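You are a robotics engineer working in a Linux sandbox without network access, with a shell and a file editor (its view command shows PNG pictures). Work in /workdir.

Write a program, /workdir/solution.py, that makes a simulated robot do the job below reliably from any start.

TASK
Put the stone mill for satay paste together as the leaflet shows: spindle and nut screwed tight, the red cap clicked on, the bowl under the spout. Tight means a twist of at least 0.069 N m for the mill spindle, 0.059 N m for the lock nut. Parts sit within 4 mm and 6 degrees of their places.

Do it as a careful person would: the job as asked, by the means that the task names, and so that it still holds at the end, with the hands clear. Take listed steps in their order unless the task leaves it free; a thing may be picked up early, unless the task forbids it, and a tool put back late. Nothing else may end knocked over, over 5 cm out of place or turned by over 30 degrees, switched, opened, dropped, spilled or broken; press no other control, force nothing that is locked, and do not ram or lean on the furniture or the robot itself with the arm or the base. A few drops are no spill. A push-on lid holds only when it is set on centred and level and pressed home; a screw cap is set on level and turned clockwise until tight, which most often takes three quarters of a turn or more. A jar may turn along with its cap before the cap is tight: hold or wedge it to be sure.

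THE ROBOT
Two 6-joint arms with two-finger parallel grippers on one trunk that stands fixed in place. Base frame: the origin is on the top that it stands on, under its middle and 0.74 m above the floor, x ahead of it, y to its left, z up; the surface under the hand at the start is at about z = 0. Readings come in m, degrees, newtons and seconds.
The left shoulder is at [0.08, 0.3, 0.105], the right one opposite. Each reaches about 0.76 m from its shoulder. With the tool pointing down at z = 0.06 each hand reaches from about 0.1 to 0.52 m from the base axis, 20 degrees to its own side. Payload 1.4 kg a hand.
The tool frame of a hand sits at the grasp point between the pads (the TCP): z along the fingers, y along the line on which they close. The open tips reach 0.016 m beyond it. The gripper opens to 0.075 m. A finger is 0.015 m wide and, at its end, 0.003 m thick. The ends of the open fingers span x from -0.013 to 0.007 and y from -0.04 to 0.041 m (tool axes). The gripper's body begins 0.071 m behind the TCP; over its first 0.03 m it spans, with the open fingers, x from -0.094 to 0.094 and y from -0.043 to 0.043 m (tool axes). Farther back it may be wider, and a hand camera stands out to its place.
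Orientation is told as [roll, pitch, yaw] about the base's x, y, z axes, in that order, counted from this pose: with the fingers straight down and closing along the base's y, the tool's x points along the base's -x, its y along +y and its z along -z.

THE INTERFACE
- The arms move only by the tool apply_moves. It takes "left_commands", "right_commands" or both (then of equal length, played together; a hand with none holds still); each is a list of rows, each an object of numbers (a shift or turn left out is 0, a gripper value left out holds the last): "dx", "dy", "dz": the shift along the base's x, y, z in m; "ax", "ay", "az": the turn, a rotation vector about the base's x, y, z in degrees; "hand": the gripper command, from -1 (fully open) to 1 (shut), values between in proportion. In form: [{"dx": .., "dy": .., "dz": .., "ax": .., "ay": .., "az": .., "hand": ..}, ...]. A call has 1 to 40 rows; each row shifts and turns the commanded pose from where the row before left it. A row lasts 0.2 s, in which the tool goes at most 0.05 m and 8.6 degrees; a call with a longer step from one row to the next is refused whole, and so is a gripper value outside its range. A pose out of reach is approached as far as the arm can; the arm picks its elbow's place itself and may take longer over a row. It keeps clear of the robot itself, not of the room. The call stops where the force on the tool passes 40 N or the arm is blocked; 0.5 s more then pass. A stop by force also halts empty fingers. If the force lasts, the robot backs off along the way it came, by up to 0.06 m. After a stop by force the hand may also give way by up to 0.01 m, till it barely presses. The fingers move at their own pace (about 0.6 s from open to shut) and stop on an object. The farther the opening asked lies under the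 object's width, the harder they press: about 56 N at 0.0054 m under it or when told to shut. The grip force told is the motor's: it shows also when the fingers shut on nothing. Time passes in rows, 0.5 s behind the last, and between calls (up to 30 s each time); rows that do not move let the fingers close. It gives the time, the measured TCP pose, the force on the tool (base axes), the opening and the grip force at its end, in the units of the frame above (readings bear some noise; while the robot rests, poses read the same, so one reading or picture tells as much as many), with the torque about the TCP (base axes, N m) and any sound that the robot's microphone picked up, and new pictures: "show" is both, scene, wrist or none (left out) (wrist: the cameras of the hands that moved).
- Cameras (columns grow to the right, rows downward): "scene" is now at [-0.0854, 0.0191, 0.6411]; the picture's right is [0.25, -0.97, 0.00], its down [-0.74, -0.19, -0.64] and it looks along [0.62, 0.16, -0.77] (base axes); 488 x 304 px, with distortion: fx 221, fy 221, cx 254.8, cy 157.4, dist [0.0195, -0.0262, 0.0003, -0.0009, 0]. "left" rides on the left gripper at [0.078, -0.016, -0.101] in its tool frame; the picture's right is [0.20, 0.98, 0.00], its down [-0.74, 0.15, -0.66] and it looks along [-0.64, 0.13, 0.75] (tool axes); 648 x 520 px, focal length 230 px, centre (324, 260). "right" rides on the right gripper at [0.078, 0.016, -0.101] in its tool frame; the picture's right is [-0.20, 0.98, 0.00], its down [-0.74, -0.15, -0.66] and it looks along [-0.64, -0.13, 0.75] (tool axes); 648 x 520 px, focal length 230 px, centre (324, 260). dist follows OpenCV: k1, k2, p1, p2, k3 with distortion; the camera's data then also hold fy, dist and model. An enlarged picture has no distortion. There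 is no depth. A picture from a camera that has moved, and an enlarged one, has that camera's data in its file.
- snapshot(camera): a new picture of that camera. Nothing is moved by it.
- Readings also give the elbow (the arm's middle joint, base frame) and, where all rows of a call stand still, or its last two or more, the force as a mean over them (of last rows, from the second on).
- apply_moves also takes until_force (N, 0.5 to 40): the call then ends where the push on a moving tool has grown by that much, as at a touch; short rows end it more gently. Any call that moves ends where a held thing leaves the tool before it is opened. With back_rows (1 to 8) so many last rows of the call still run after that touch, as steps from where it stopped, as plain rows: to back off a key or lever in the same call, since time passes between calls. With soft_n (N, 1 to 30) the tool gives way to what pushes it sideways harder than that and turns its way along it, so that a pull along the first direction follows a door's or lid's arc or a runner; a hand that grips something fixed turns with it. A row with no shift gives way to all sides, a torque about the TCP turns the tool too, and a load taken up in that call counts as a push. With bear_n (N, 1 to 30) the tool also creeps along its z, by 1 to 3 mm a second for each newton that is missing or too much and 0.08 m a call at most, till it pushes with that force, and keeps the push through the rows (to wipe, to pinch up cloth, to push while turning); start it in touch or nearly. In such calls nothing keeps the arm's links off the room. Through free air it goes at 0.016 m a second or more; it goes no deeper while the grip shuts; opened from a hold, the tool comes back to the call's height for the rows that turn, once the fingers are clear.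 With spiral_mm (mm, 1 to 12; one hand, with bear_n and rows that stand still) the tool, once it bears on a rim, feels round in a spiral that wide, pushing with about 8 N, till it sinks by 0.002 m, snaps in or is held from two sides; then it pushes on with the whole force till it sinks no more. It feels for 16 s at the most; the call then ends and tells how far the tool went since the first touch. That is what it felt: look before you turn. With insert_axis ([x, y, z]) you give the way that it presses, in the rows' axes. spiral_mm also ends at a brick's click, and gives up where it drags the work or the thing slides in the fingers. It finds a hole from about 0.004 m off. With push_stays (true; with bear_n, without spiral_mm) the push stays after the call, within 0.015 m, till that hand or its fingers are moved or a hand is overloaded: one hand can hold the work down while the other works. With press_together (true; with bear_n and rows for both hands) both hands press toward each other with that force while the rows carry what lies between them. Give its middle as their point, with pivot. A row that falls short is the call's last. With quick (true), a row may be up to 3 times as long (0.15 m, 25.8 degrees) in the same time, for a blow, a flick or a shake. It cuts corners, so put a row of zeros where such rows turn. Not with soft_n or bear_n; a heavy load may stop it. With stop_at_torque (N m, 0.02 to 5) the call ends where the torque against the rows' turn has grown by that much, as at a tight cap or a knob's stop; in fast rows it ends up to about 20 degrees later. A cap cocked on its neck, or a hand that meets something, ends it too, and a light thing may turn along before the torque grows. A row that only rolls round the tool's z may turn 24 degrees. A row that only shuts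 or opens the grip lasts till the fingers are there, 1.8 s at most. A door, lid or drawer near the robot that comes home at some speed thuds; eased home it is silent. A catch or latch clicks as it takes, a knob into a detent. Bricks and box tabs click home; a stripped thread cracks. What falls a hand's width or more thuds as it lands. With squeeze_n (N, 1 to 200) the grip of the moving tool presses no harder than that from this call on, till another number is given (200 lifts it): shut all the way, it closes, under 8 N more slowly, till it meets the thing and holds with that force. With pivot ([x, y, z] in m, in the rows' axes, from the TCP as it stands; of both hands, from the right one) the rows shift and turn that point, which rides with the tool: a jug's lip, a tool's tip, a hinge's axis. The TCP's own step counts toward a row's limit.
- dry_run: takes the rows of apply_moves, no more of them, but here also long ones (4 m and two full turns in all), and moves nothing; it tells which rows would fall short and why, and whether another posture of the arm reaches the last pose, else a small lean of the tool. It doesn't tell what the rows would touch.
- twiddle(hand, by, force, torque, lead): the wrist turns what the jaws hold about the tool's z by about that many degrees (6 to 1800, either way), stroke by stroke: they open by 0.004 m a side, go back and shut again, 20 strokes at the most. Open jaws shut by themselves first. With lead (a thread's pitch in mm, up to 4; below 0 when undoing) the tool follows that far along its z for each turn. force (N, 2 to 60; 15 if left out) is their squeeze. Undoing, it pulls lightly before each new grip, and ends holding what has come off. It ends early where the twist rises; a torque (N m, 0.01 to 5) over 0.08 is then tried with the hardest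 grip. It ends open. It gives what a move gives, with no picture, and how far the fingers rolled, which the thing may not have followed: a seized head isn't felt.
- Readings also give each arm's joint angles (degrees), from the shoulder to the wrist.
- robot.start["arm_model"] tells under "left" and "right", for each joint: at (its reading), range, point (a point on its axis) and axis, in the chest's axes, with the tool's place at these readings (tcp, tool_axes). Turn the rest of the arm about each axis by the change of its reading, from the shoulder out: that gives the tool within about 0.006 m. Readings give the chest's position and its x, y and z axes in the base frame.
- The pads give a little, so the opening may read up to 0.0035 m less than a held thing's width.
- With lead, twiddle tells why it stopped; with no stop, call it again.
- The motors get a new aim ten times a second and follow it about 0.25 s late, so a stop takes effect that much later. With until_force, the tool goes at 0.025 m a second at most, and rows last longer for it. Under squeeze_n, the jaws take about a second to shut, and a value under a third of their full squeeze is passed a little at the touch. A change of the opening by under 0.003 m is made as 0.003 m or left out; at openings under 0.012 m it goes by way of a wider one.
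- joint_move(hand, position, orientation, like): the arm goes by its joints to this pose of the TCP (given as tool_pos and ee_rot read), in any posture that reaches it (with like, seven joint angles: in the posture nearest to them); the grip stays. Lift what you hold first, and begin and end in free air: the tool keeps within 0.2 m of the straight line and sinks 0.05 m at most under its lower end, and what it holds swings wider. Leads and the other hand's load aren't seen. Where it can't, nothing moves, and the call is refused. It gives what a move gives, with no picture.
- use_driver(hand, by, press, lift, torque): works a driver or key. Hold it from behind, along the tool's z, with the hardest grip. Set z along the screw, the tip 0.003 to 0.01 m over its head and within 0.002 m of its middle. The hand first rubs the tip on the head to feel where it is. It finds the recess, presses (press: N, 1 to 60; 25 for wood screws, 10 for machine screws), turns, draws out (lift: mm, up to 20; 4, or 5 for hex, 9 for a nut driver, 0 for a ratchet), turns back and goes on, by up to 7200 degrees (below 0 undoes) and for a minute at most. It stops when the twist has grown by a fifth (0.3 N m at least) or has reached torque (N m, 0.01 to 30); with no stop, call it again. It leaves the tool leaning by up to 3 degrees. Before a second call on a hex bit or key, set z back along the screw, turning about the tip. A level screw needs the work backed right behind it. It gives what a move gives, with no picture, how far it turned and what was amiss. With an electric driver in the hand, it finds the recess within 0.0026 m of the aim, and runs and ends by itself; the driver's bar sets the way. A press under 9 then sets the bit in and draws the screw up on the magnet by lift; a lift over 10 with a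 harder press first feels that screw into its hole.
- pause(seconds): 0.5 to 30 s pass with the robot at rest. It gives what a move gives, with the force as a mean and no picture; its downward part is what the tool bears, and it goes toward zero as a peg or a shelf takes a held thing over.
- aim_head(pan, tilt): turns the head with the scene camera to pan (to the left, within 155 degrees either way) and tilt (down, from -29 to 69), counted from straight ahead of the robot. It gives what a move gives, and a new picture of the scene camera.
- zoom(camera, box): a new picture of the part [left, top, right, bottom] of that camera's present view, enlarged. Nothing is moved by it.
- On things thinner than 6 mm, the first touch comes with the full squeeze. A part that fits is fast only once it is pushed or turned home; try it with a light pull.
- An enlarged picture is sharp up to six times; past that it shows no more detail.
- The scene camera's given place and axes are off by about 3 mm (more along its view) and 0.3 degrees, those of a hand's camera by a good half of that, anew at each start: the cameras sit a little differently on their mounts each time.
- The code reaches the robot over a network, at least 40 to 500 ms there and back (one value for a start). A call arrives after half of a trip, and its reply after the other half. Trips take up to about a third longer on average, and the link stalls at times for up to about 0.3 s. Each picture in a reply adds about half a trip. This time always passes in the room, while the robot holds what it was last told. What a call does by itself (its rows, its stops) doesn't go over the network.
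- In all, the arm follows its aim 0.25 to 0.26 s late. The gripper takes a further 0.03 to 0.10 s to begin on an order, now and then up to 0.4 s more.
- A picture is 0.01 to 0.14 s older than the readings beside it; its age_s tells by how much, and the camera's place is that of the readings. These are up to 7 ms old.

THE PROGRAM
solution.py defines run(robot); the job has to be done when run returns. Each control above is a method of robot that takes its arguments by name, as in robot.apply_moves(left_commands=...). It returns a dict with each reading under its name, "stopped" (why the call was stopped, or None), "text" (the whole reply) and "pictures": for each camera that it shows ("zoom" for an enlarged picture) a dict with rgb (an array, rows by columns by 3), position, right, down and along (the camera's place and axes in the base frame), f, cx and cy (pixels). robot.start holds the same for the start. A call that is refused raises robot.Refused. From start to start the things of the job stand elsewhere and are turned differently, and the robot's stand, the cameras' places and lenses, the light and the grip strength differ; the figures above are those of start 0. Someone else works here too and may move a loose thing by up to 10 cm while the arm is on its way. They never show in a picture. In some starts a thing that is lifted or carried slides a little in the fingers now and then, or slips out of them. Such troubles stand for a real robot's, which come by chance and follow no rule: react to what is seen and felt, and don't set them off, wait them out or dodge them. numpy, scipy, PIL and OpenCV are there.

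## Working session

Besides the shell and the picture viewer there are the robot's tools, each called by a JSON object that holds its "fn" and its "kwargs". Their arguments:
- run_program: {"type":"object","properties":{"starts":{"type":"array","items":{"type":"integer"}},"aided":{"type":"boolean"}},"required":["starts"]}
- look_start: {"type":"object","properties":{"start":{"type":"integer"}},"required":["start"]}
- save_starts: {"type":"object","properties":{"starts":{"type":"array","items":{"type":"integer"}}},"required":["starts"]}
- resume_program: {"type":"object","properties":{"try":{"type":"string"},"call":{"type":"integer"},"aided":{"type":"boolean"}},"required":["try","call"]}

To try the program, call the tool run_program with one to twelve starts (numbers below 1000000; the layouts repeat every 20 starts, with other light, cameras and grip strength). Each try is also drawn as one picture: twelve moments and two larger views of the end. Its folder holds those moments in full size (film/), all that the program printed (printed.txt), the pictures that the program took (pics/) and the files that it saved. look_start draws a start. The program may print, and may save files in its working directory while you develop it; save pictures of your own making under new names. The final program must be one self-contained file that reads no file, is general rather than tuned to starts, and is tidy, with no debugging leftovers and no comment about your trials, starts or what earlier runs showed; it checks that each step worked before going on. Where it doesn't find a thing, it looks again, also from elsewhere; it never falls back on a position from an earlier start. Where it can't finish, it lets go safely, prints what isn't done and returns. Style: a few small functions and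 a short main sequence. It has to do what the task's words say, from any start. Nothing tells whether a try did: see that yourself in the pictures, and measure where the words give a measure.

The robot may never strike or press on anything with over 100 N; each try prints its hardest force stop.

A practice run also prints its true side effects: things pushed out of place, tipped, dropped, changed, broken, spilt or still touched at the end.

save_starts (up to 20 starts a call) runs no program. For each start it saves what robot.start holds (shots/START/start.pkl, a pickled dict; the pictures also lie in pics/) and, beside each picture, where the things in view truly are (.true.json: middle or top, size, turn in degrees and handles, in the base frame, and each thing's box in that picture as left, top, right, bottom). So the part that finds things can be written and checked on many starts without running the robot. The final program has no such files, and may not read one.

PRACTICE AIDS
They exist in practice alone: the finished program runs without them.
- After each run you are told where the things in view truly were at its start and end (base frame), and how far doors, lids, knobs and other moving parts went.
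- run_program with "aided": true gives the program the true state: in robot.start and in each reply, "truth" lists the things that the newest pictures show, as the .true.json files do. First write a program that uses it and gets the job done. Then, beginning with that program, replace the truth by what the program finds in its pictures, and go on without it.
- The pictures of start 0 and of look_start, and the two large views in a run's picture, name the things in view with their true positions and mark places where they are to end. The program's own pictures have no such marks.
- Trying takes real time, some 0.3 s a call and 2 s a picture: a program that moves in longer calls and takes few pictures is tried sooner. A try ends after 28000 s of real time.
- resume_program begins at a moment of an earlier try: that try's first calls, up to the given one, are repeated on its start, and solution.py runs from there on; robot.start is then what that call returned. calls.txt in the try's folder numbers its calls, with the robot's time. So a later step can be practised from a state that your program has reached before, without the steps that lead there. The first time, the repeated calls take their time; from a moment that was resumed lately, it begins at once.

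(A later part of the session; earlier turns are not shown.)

View /tmp/a.png

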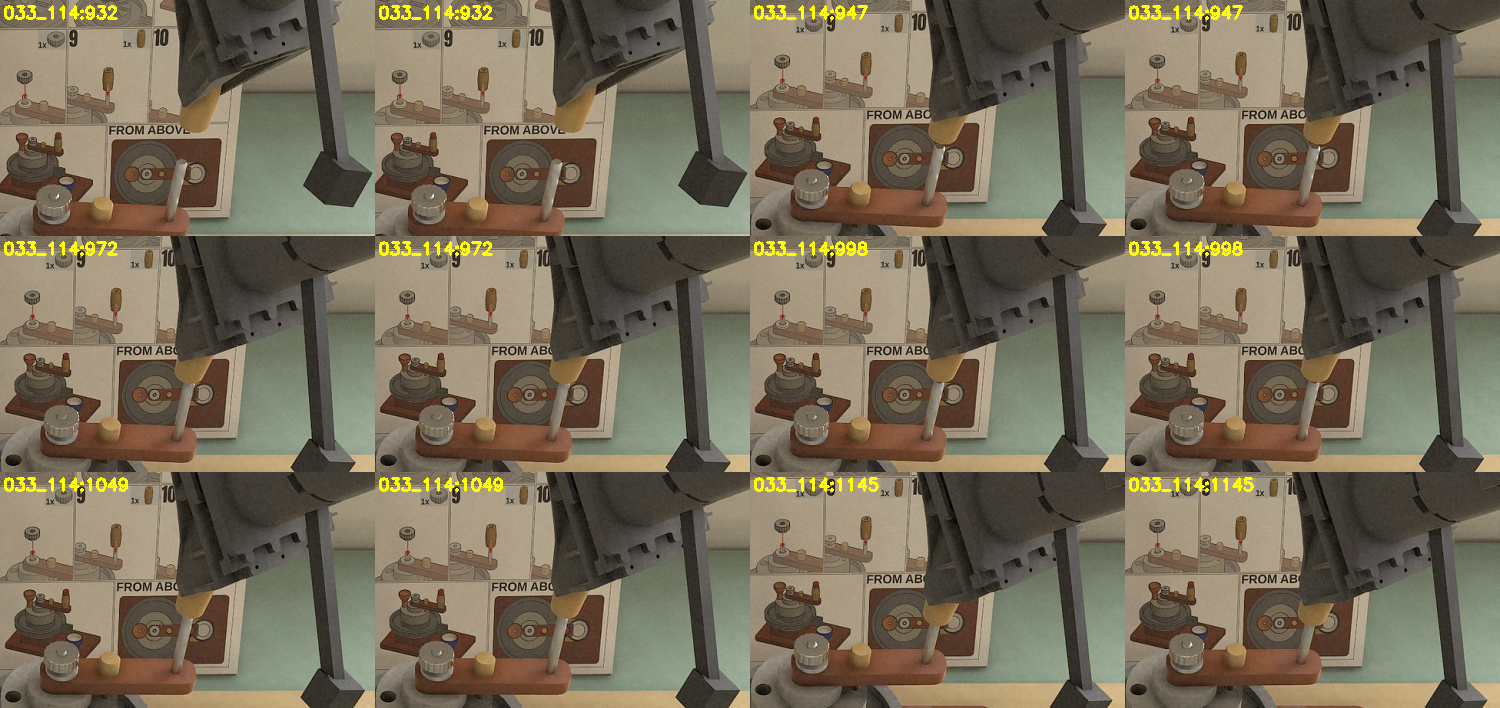

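```bash
cd /workdir; cmp solution.py dev/final_v8.py && echo same; wc -l solution.py; grep -n -i -E "truth|start [0-9]|trial|debug|open\(|pickle|TODO" solution.py | head -20
```

```text
same
1724 solution.py
724:    def open(self, opening):
738:                self.open(max(opening, 12.5 * MM))
1127:    arm.open(spans(part)[reaching(shop, arm, part, expected[None]).argmin()])
1306:        arm.open(part.width + 0.012)
```

```bash
cd /workdir; sed -n 1,470p solution.py
```

```text
"""Puts the stone mill together as its leaflet shows.

Things are found by laying the edges of their models on the pictures. A Kalman filter keeps their
poses together with the errors of the arms and cameras, so that each look also calibrates the arm.
Lengths are in metres and angles in radians, but models and spreads are in millimetres and degrees.
"""
from collections import namedtuple
from itertools import accumulate, repeat
from operator import itemgetter

import cv2
import numpy as np
from scipy.spatial.transform import Rotation

MM, DEG = 0.001, np.pi / 180
UNITS = np.repeat([MM, DEG], 3)
first = itemgetter(0)


class Trouble(Exception):
    """A step did not go as planned."""


# ---------------------------------------------------------------- poses

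def unit(v):
    return v / (np.linalg.norm(v, axis=-1, keepdims=True) + 1e-12)


def about(axis, angles):
    """Rotation matrices about the x, y or z axis."""
    angles = np.asarray(angles, float)
    return Rotation.from_rotvec(angles.reshape(-1, 1) * np.eye(3)[axis]).as_matrix().reshape(*angles.shape, 3, 3)


def pose(place=(0, 0, 0), turn=np.eye(3)):
    """4 x 4 poses from places and rotation matrices."""
    T = np.tile(np.eye(4), (*np.broadcast_shapes(np.shape(place)[:-1], turn.shape[:-2]), 1, 1))
    T[..., :3, :3], T[..., :3, 3] = turn, place
    return T


def inv(T):
    return np.linalg.inv(T)


def raised(T, height):
    return pose(np.multiply.outer(height, (0, 0, 1))) @ T


def backed(T, height):
    """Poses of a hand drawn back upward, along the faces of its fingers."""
    return pose(np.asarray(height)[..., None] * ((0, 0, 1) - T[..., :3, 1] * T[..., 2:3, 1])) @ T


def put(T, points):
    """Points, as rows, carried by one pose or by each of several."""
    turned = np.asarray(points) @ np.swapaxes(T[..., :3, :3], -1, -2)
    return turned + (T[..., :3, 3] if np.ndim(points) == 1 else T[..., None, :3, 3])


def gap(A, B):
    """The shift and turn, in A's axes, that lead from pose A to pose B."""
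    T = inv(A) @ B
    return np.r_[T[:3, 3], Rotation.from_matrix(T[:3, :3]).as_rotvec()]


def moved(T, step):
    return T @ pose(step[..., :3], Rotation.from_rotvec(step[..., 3:]).as_matrix())


def adjoint(T):
    """The matrix that carries a small shift and turn from T's frame to the frame that T is given in."""
    R = T[:3, :3]
    return np.block([[R, np.cross(T[:3, 3], R.T).T], [0 * R, R]])


# ---------------------------------------------------------------- shapes

Shape = namedtuple("Shape", "points tangents left right triangles blocks")


def loft(rings, step, blocks=()):
    """The surface through a stack of closed outlines: points on its edges, with the faces on both sides."""
    a, d = rings[:-1] * MM, rings[1:] * MM
    b, c = np.roll(a, -1, 1), np.roll(d, -1, 1)
    faces = unit(np.cross(d - b, c - a))
    edges = np.concatenate([np.stack(e, -2).reshape(-1, 4, 3) for e in
                            ((a[1:], b[1:], faces[:-1], faces[1:]), (a, d, np.roll(faces, 1, 1), faces))])
    edges = edges[(edges[:, 2] * edges[:, 3]).sum(1) < 0.99999]
    count = np.ceil(np.linalg.norm(edges[:, 1] - edges[:, 0], axis=1) / (step * MM)).astype(int)
    share = np.concatenate([(np.arange(n) + 0.5) / n for n in count])[:, None]
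    start, end, left, right = np.repeat(edges, count, 0).transpose(1, 0, 2)
    coarse = rings[:, ::max(1, rings.shape[1] // 24)] * MM
    a, d = coarse[:-1], coarse[1:]
    b, c = np.roll(a, -1, 1), np.roll(d, -1, 1)
    triangles = np.concatenate([np.stack(t, -2).reshape(-1, 3, 3) for t in ((a, c, b), (a, d, c))])
    return Shape(start + share * (end - start), unit(end - start), left, right, triangles, np.reshape(blocks, (-1, 7)) * MM)


def lathe(profile, x=0.0, step=2.0, sides=48):
    """A turned solid from (radius, height) pairs, listed from the top outward and down."""
    angle = np.arange(sides) * 2 * np.pi / sides
    rings = np.array([np.c_[x + r * np.cos(angle), r * np.sin(angle), z + 0 * angle] for r, z in profile])
    walls = [(max(r, s), low, high) for (r, high), (s, low) in zip(profile, profile[1:]) if high > low + 1.3]
    return loft(rings, step, [(x - r, -r, low, x + r, r, high, r) for r, low, high in walls])


def slab(x0, x1, y0, y1, z0, z1, corner=0.0, step=4.0):
    """A box with rounded upright edges."""
    arc = np.linspace(0, np.pi / 2, 6 if corner else 1) + np.c_[0:4] * np.pi / 2
    centres = np.array([(x1, y1), (x0, y1), (x0, y0), (x1, y0)]) + corner * np.array([(-1, -1), (1, -1), (1, 1), (-1, 1)])
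    outline = (centres[:, None] + corner * np.stack([np.cos(arc), np.sin(arc)], -1)).reshape(-1, 2)
    middle = 0 * outline + outline.mean(0)
    rings = np.array([np.c_[o, np.full(len(o), z)] for o, z in ((middle, z1), (outline, z1), (outline, z0), (middle, z0))])
    return loft(rings, step, (x0, y0, z0, x1, y1, z1, corner))


def hole(radius, z, x=0.0):
    return lathe([(radius, z - 0.4), (radius, z), (radius + 0.4, z)], x, sides=24)


def join(*shapes):
    return Shape(*map(np.concatenate, zip(*shapes)))


def middle(shape):
    return (shape.points.min(0) + shape.points.max(0)) / 2


def hidden(points, eye, triangles):
    """Which points lie behind one of the triangles, seen from the eye."""
    corners = triangles - eye
    corners = corners[np.linalg.det(corners) < -1e-13]
    rays = points - eye
    rays = rays - 1.2 * MM * unit(rays)
    u, v, w = inv(corners).astype("f4").transpose(2, 0, 1) @ rays.T.astype("f4")
    return ((u > 0) & (v > 0) & (w > 0) & (u + v + w > 1)).any(0)


def contour(shape, eye, screens=()):
    """Indices of the edge points that show from the eye: outlines and sharp creases."""
    rays = eye - shape.points
    left, right = (rays * shape.left).sum(1) > 0, (rays * shape.right).sum(1) > 0
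    sharp = (shape.left * shape.right).sum(1) < 0.6
    index = np.flatnonzero((left != right) | (left & sharp))
    return index[~hidden(shape.points[index], eye, np.concatenate([shape.triangles, *screens]))]


def skin(shape, eye, screens=(), count=30):
    """Points spread over the side of a shape that shows from the eye."""
    area = (-np.linalg.det(shape.triangles - eye)).clip(0).cumsum()
    points = shape.triangles[np.searchsorted(area, (np.arange(count) + 0.5) / count * area[-1])].mean(1)
    return points[~hidden(points, eye, np.concatenate([shape.triangles, *screens]))]


def distances(points, blocks):
    """How far each point lies outside each block (below 0: inside), with the blocks as the first axis."""
    result = []
    for block in blocks:
        x, y, z = np.moveaxis(np.abs(points - (block[:3] + block[3:6]) / 2) - (block[3:6] - block[:3]) / 2, -1, 0)
        x, y = x + block[6], y + block[6]
        side = np.hypot(x.clip(0), y.clip(0)) + np.maximum(x, y).clip(None, 0) - block[6]
        result.append(np.hypot(side.clip(0), z.clip(0)) + np.maximum(side, z).clip(None, 0))
    return np.array(result)


# ---------------------------------------------------------------- edges in pictures

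TINT = np.array([[1 / 3, 1, 0], [1 / 3, -1, -1], [1 / 3, 0, 1]], "f4")


class View:
    """A picture without distortion, with its camera and its colour gradients."""

    def __init__(self, picture, camera):
        self.rgb, self.camera, self.f = picture["rgb"], camera, picture["f"]
        self.centre = np.array([picture["cx"], picture["cy"]]) - 0.5
        self.size, self.open = np.array(self.rgb.shape[1::-1]), np.ones(self.rgb.shape[:2], "u1")
        self.logs = cv2.GaussianBlur(np.log(self.rgb.astype("f4") + 15), (0, 0), 1.1)
        self.slopes = [cv2.Sobel(self.logs, -1, *d, scale=1 / 8) for d in ((1, 0), (0, 1))]
        self.noise = max(0.006, 2.5 * float(np.median(np.linalg.norm(self.slopes[0], axis=2))))

    def pixels(self, T, points):
        local = put(inv(self.camera.pose()) @ T, points)
        return local[..., :2] / np.maximum(local[..., 2:], 1e-3) * self.f + self.centre

    def shows(self, pixels, margin=3):
        return ((pixels > margin) & (pixels < self.size - margin)).all(-1)

    def eye(self, T):
        return put(inv(T), self.camera.pose()[:3, 3])

    def ray(self, pixel):
        return self.camera.pose()[:3, :3] @ unit(np.r_[pixel - self.centre, self.f])

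    def tints(self, T, points):
        """The brightness, redness and blueness at those of the points that the picture shows."""
        pixels = self.pixels(T, points)
        u, v = pixels[self.shows(pixels)].round().astype(int).T
        return self.logs[v, u] @ TINT

    def wipe(self, shape, T, screens=()):
        """Leave the edges that a shape accounts for out of all further searches."""
        index = self.outline(shape, T, screens)
        for way in np.arange(-5, 5.1, 0.5) * MM if len(index) else ():
            pixels, normals, _ = self.trace(shape._replace(points=shape.points + way * shape.tangents), T, index)
            offset, clear = self.edges_near(pixels, normals, 2)
            for pixel in (pixels + offset[:, None] * normals)[clear > 0.3].round().astype(int).tolist():
                cv2.circle(self.open, pixel, 2, 0, -1)

    def outline(self, shape, T, screens=()):
        """Indices of the edge points that the picture shows of a shape at pose T."""
        index = contour(shape, self.eye(T), [put(inv(T), s) for s in screens])
        pixels = self.pixels(T, shape.points[index])
        u, v = pixels.round().clip(0, self.size - 1).astype(int).T
        return index[self.shows(pixels) & (self.open[v, u] > 0)]

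    def trace(self, shape, T, index):
        """Pixels and normals of these edge points, and how a shift and turn of the shape moves them."""
        points = shape.points[index]
        pixels = self.pixels(T, points)
        normals = unit(self.pixels(T, points + 1e-4 * shape.tangents[index]) - pixels)[:, ::-1] * (1, -1)
        pull = np.stack([((self.pixels(T, points + 1e-5 * e) - pixels) * normals).sum(1) for e in np.eye(3)], 1) * 1e5
        return pixels, normals, np.c_[pull, np.cross(points, pull)]

    def edges_near(self, pixels, normals, reach):
        """For each pixel, the offset of the likeliest edge along its normal, and how clear that edge is."""
        offsets = np.arange(-int(reach) - 1, int(reach) + 2)
        line = (pixels[:, None] + offsets[:, None] * normals[:, None]).astype("f4")
        gx, gy = (cv2.remap(s, line, None, cv2.INTER_LINEAR) for s in self.slopes)
        nx, ny = normals.T[..., None, None]
        steep = (np.linalg.norm(gx * nx + gy * ny, axis=-1) - 0.7 * np.linalg.norm(gx * ny - gy * nx, axis=-1)).clip(0)
        before, here, after = steep[:, :-2], steep[:, 1:-1], steep[:, 2:]
        clear = (here >= before) * (here > after) * here ** 2 / (here ** 2 + self.noise ** 2)
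        best = np.argmax(clear * here ** 0.3 * np.exp(-(offsets[1:-1] / reach) ** 2), 1)
        before, here, after, clear = (a[np.arange(len(best)), best] for a in (before, here, after, clear))
        return offsets[best + 1] + np.clip((after - before) / (4 * here - 2 * before - 2 * after + 1e-9), -0.5, 0.5), clear

    def edge_maps(self, slack):
        """For eight directions, how clearly an edge of that direction lies within slack pixels."""
        gx, gy = self.slopes
        xx, xy, yy = (gx * gx).sum(2), (gx * gy).sum(2), (gy * gy).sum(2)
        maps = []
        for c, s in about(2, np.arange(8) * np.pi / 8)[:, :2, 0].astype("f4"):
            along = np.abs(c * c * xx + 2 * c * s * xy + s * s * yy)
            steep = (np.sqrt(along) - 1.5 * np.sqrt(np.abs(xx + yy - along))).clip(0) ** 2
            clear = cv2.dilate(self.open * steep / (steep + self.noise ** 2), np.ones((2 * slack + 1,) * 2))
            maps.append(cv2.blur(clear, (slack + 1 | 1,) * 2))
        return np.array(maps)


Fit = namedtuple("Fit", "pose score information count")


def fit(view, shape, T, prior, doubt, screens=(), reaches=(8, 6, 4, 3, 2)):
    """Move a shape from pose T till its edges lie on the picture's, held to the prior pose by its covariance."""
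    stiffness = inv(doubt)
    for turn, reach in enumerate(reaches):
        if turn % 2 == 0:
            index = view.outline(shape, T, screens)
        if len(index) < 8:
            return Fit(prior, 0.0, 0 * doubt, 0)
        pixels, normals, slope = view.trace(shape, T, index)
        offset, clear = view.edges_near(pixels, normals, reach)
        step = np.zeros(6)
        for width in (1.0, 0.5, 0.3, 0.3):
            weight = clear / (1 + ((offset - slope @ step) / max(width * reach, 0.7)) ** 2) ** 2
            weighted = slope.T * weight * min(1, 60 / len(index)) / max(1, reach / 3) ** 2
            step = np.linalg.solve(weighted @ slope + stiffness, weighted @ offset + stiffness @ gap(T, prior))
        T = moved(T, step)
    return Fit(T, np.mean(clear * np.exp(-((offset - slope @ step) / 1.5) ** 2)), weighted @ slope, len(index))


def directions(normals):
    return np.round(np.arctan2(normals[..., 1], normals[..., 0]) * 8 / np.pi).astype(int) % 8


def guesses(view, shape, T, doubt, index, reach, count=5):
    """The poses, among those that the doubt allows, at which the shape meets most edges."""
    index, slack = index[::1 + len(index) // 150], 2 + reach // 25
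    steps = np.r_[[np.zeros(6)], np.random.default_rng(0).multivariate_normal(np.zeros(6), doubt, 300)]
    poses = moved(T, steps[np.argsort(((steps @ inv(doubt)) * steps).sum(1))])
    pixels = view.pixels(poses, shape.points[index])
    shifts = pixels.mean(1) - pixels[0].mean(0)
    pixels -= shifts[:, None]
    margin = 2 * reach + 1
    maps = np.pad(view.edge_maps(slack), ((0, 0), (margin, margin), (margin, margin)), constant_values=0.1)
    camera = view.camera.pose()
    scale = put(inv(camera) @ T, shape.points[index])[:, 2].mean() / view.f
    found, tried = [], np.zeros(len(poses), bool)
    for _ in range(25):
        k = np.argmin(tried)
        tried |= np.linalg.norm(pixels - pixels[k], axis=2).mean(1) < slack
        origins = (pixels[k].round().astype(int) + margin - reach).clip(0, view.size + margin - 1)
        normals = view.trace(shape, poses[k], index)[1]
        votes = sum(maps[d, v:v + margin, u:u + margin] for d, (u, v) in zip(directions(normals), origins))
        for v, u in np.argwhere((votes == cv2.dilate(votes, np.ones((9, 9)))) & (votes > 0.7 * votes.max())):
            found.append((votes[v, u], camera[:3, :2] @ ((u - reach, v - reach) - shifts[k]) * scale, k))
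        if tried.all():
            break
    return [pose(shift) @ poses[k] for _, shift, k in sorted(found, key=lambda f: -f[0])[:count]]


def mosaic(whole, tiles):
    """One sharp picture from enlarged parts of a picture, each brought to its exposure."""
    f = tiles[0]["f"]
    boxes = np.array([(np.outer((0, 1), tile["rgb"].shape[1::-1]) - (tile["cx"], tile["cy"])) * f / tile["f"] for tile in tiles])
    centre, size = -boxes[:, 0].min(0), np.ptp(boxes, axis=(0, 1)).astype(int)

    def spread(picture):
        scale = f / picture["f"]
        warp = np.c_[scale * np.eye(2), centre - scale * np.array((picture["cx"], picture["cy"])) + (scale - 1) / 2]
        return cv2.warpAffine(picture["rgb"].astype("f4"), warp, size, borderValue=[np.nan] * 3)

    rgb = np.nan_to_num(spread(whole))
    for tile in map(spread, tiles):
        inside = np.isfinite(tile[..., 0])
        rgb[inside] = tile[inside] * rgb[inside].mean(0) / tile[inside].mean(0)
    return {"rgb": rgb.clip(0, 255).astype("u1"), "f": f, "cx": centre[0], "cy": centre[1]}


def camera_pose(picture):
    axes = np.column_stack([picture[k] for k in ("right", "down", "along")])
    return pose(picture["position"], Rotation.from_matrix(axes).as_matrix())


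# ---------------------------------------------------------------- what is known, and how well

class Body:
    """Something with a pose on its parent, and perhaps a shape."""

    def __init__(self, name="", shape=None):
        self.name, self.shape, self.parent, self.local, self.placed = name, shape, None, np.eye(4), False

    def pose(self):
        return self.parent.pose() @ self.local if self.parent else self.local

    def forget(self):
        self.parent, self.local, self.placed = None, self.pose(), False

    def screws(self):
        """How its six unknowns move it, in the room's frame."""
        return adjoint(self.pose())

    def nudge(self, step):
        self.local = moved(self.local, step)


class Belief:
    """A Kalman filter over a tree of bodies, with six unknowns for each."""

    def __init__(self):
        self.cells, self.doubt = {}, np.zeros((0, 0))

    def fix(self, body, parent, T, spread, frame=None):
        """Forget what is known of a body, and put it on a parent at pose T."""
        if body not in self.cells:
            self.cells[body] = slice(len(self.doubt), len(self.doubt) + 6)
            self.doubt = np.pad(self.doubt, (0, 6))
        body.parent, body.local, body.placed = parent, inv(parent.pose()) @ T if parent else T, True
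        self.doubt[self.cells[body]] = self.doubt[:, self.cells[body]] = 0
        self.loosen(body, spread, frame)
        return body

    def loosen(self, body, spread, frame=None):
        """Allow that a body has moved by the spread, along and about the axes of the frame or its own."""
        root = (np.eye(6) if frame is None else adjoint(inv(body.pose()) @ frame)) * spread * UNITS
        self.doubt[self.cells[body], self.cells[body]] += root @ root.T

    def between(self, body, other):
        """How the unknowns move a body against another, in its own frame."""
        slope, into = np.zeros((6, len(self.doubt))), adjoint(inv(body.pose()))
        for link, sign in ((body, 1), (other, -1)):
            while link:
                slope[:, self.cells[link]] += sign * into @ link.screws()
                link = link.parent
        return slope

    def measure(self, view, body, screens=(), least=0.45):
        """Look for a body where it is thought to be. Learn from it if it is there; return how well it fits."""
        T, slope = body.pose(), self.between(body, view.camera)
        index = view.outline(body.shape, T, screens)
        if len(index) < 12:
            return 0.0
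        depth = np.r_[view.eye(T), 0, 0, 0] * 0.1 * MM / np.ptp(body.shape.points[index], axis=0).max()
        doubt = slope @ self.doubt @ slope.T + np.diag((0.1 * UNITS) ** 2) + np.outer(depth, depth)
        pull = view.trace(body.shape, T, index)[2]
        reach = int(4 + 4 * np.sqrt(np.percentile(((pull @ doubt) * pull).sum(1), 80)))
        starts = [T] + (guesses(view, body.shape, T, doubt, index, min(reach, 120)) if reach > 7 else [])
        reaches = np.geomspace(np.clip(reach / 3, 5, 12), 2, 7)
        fits = [fit(view, body.shape, start, T, doubt, screens, reaches) for start in starts]
        surprises = [gap(T, f.pose) @ np.linalg.solve(doubt, gap(T, f.pose)) for f in fits]
        best, surprise = max(zip(fits, surprises), key=lambda pair: pair[0].score - 0.004 * pair[1])
        score = best.score - 0.004 * max(0, surprise - 20)
        if score >= least:
            gain = self.doubt @ slope.T @ inv(doubt)
            self.doubt -= gain @ (doubt - inv(inv(doubt) + best.information)) @ gain.T
            self.doubt = (self.doubt + self.doubt.T) / 2
            steps = gain @ gap(T, best.pose)
            for other, cells in self.cells.items():
                other.nudge(steps[cells])
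        return score


# ---------------------------------------------------------------- the kit and the robot

def ring(inner, outer, height, edge):
    return lathe([(inner, height / 2), (inner, height), (outer - edge, height), (outer, height - edge), (outer, edge),
                  (outer - edge, 0), (inner, 0), (inner, height / 2)])


# The mill's origin is the top middle of the lower stone, the board's the middle of its underside; x runs along the spout.
MILL = join(lathe([(0, 0), (46.9, 0), (46.9, -19.7), (72.9, -19.7), (72.9, -8.9), (83, -8.9), (83, -24), (0, -24)], step=12),
            hole(3.9, 0.01), slab(-49, 49, -49, 49, -76, -24, step=8), slab(-90, 180, -85, 85, -89.6, -76, 10.6, step=8),
            *[slab(83, 108.8, y, y + 7.3, -26.6, -8.9, step=7) for y in (-15.1, 7.8)],
            *[slab(89.7, 130.8, y, y + 9.6, -76, -71.8, step=8) for y in (-29.2, 19.6)])
BOARD = join(slab(-410, 410, -170, 170, 0, 9, step=12), slab(-385.5, -195.5, 82, 118, 9, 27, step=6),
             *[slab(x - 6, x + 6, -120, -80, 9, 16, step=8) for x in (-200, -135)],
             *[slab(x - 4, x + 4, -132, -88, 9, 16, step=8) for x in (235, 302)])
LEAFLET = slab(-210, 210, 0, 2, 0, 300, step=10)
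HOLES = join(hole(5.1, 33, 38), hole(6.5, 33, -37))
BOARD_TOP, MILL_TOP, PITCH = 9 * MM, 99 * MM, 1.25 * MM


class Seat:
    """A place on a host that takes a part.

    Counted outward from it, the way in begins at the entry, a part must get as far as home, and is fed no farther than the stop.
    """

    def __init__(self, host, place, entry, home, stop=-20, way=(0, 0, 1), turn=np.eye(3), gate=None, play=0.5):
        self.host, self.place, self.entry, self.home, self.stop = host, np.multiply(place, MM), entry * MM, home * MM, stop * MM
        self.way, self.turn, self.play, self.stages = np.array(way, float), turn, play, [gate, self] if gate else [self]

    def pose(self, spin=0.0, out=0.0):
        """A part's pose in the seat, or some way out of it."""
        return self.host.pose() @ pose(self.place + out * self.way, self.turn @ about(2, spin))

    def hover(self, spin=0.0, height=0.025):
        """A part's pose above the way in."""
        return raised(self.stages[0].pose(spin, self.stages[0].entry), height)

    def way_in(self, count):
        return np.linspace(self.hover(0, 0), self.pose(), count)

    def miss(self, poses):
        """How far poses of a part lie from the way in."""
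        return np.linalg.norm(poses[..., None, :3, 3] - self.way_in(50)[:, :3, 3], axis=-1).min(-1) + (poses[..., 2, 2] < 0.95)

    def outward(self):
        return self.host.pose()[:3, :3] @ self.way

    def out(self, part):
        return (part.pose() - self.pose())[:3, 3] @ self.outward()

    def spin(self, part):
        return np.arctan2(*(inv(self.pose()) @ part.pose())[1::-1, 0])


# Colours as they compare with the board's: the logarithms of brightness, red over green and blue over green.
# The spindle mirrors what it stands on, wood or stone.
TINTS = {"spindle": [(-0.25, -0.06, 0.06), (-0.25, -0.13, 0.24)], "brass ring": (-0.4, 0.09, -0.6),
         "upper stone": (-0.2, -0.13, 0.18), "crank arm": (-0.4, 0.13, 0.1), "drive peg": (-0.3, 0.08, -0.22),
         "white washer": (0.35, -0.14, 0.2), "lock nut": (0, -0.15, 0.2), "crank grip": (-0.3, 0.1, -0.23),
         "red cap": (-0.4, 0.52, 0.12), "feed hopper": (-0.8, 0.5, -0.2), "bowl": (-0.25, -0.13, 0.35)}
SHAPES = {
    "spindle": lathe([(0, 92), (3.1, 92), (3.6, 91.3), (3.6, 76), (5.2, 76), (6, 75.2), (6, 10.5), (5.5, 10), (3.7, 10),
                      (3.7, 1), (3, 0), (0, 0)], step=3),
    "brass ring": ring(6.5, 13, 5, 0.7),
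```

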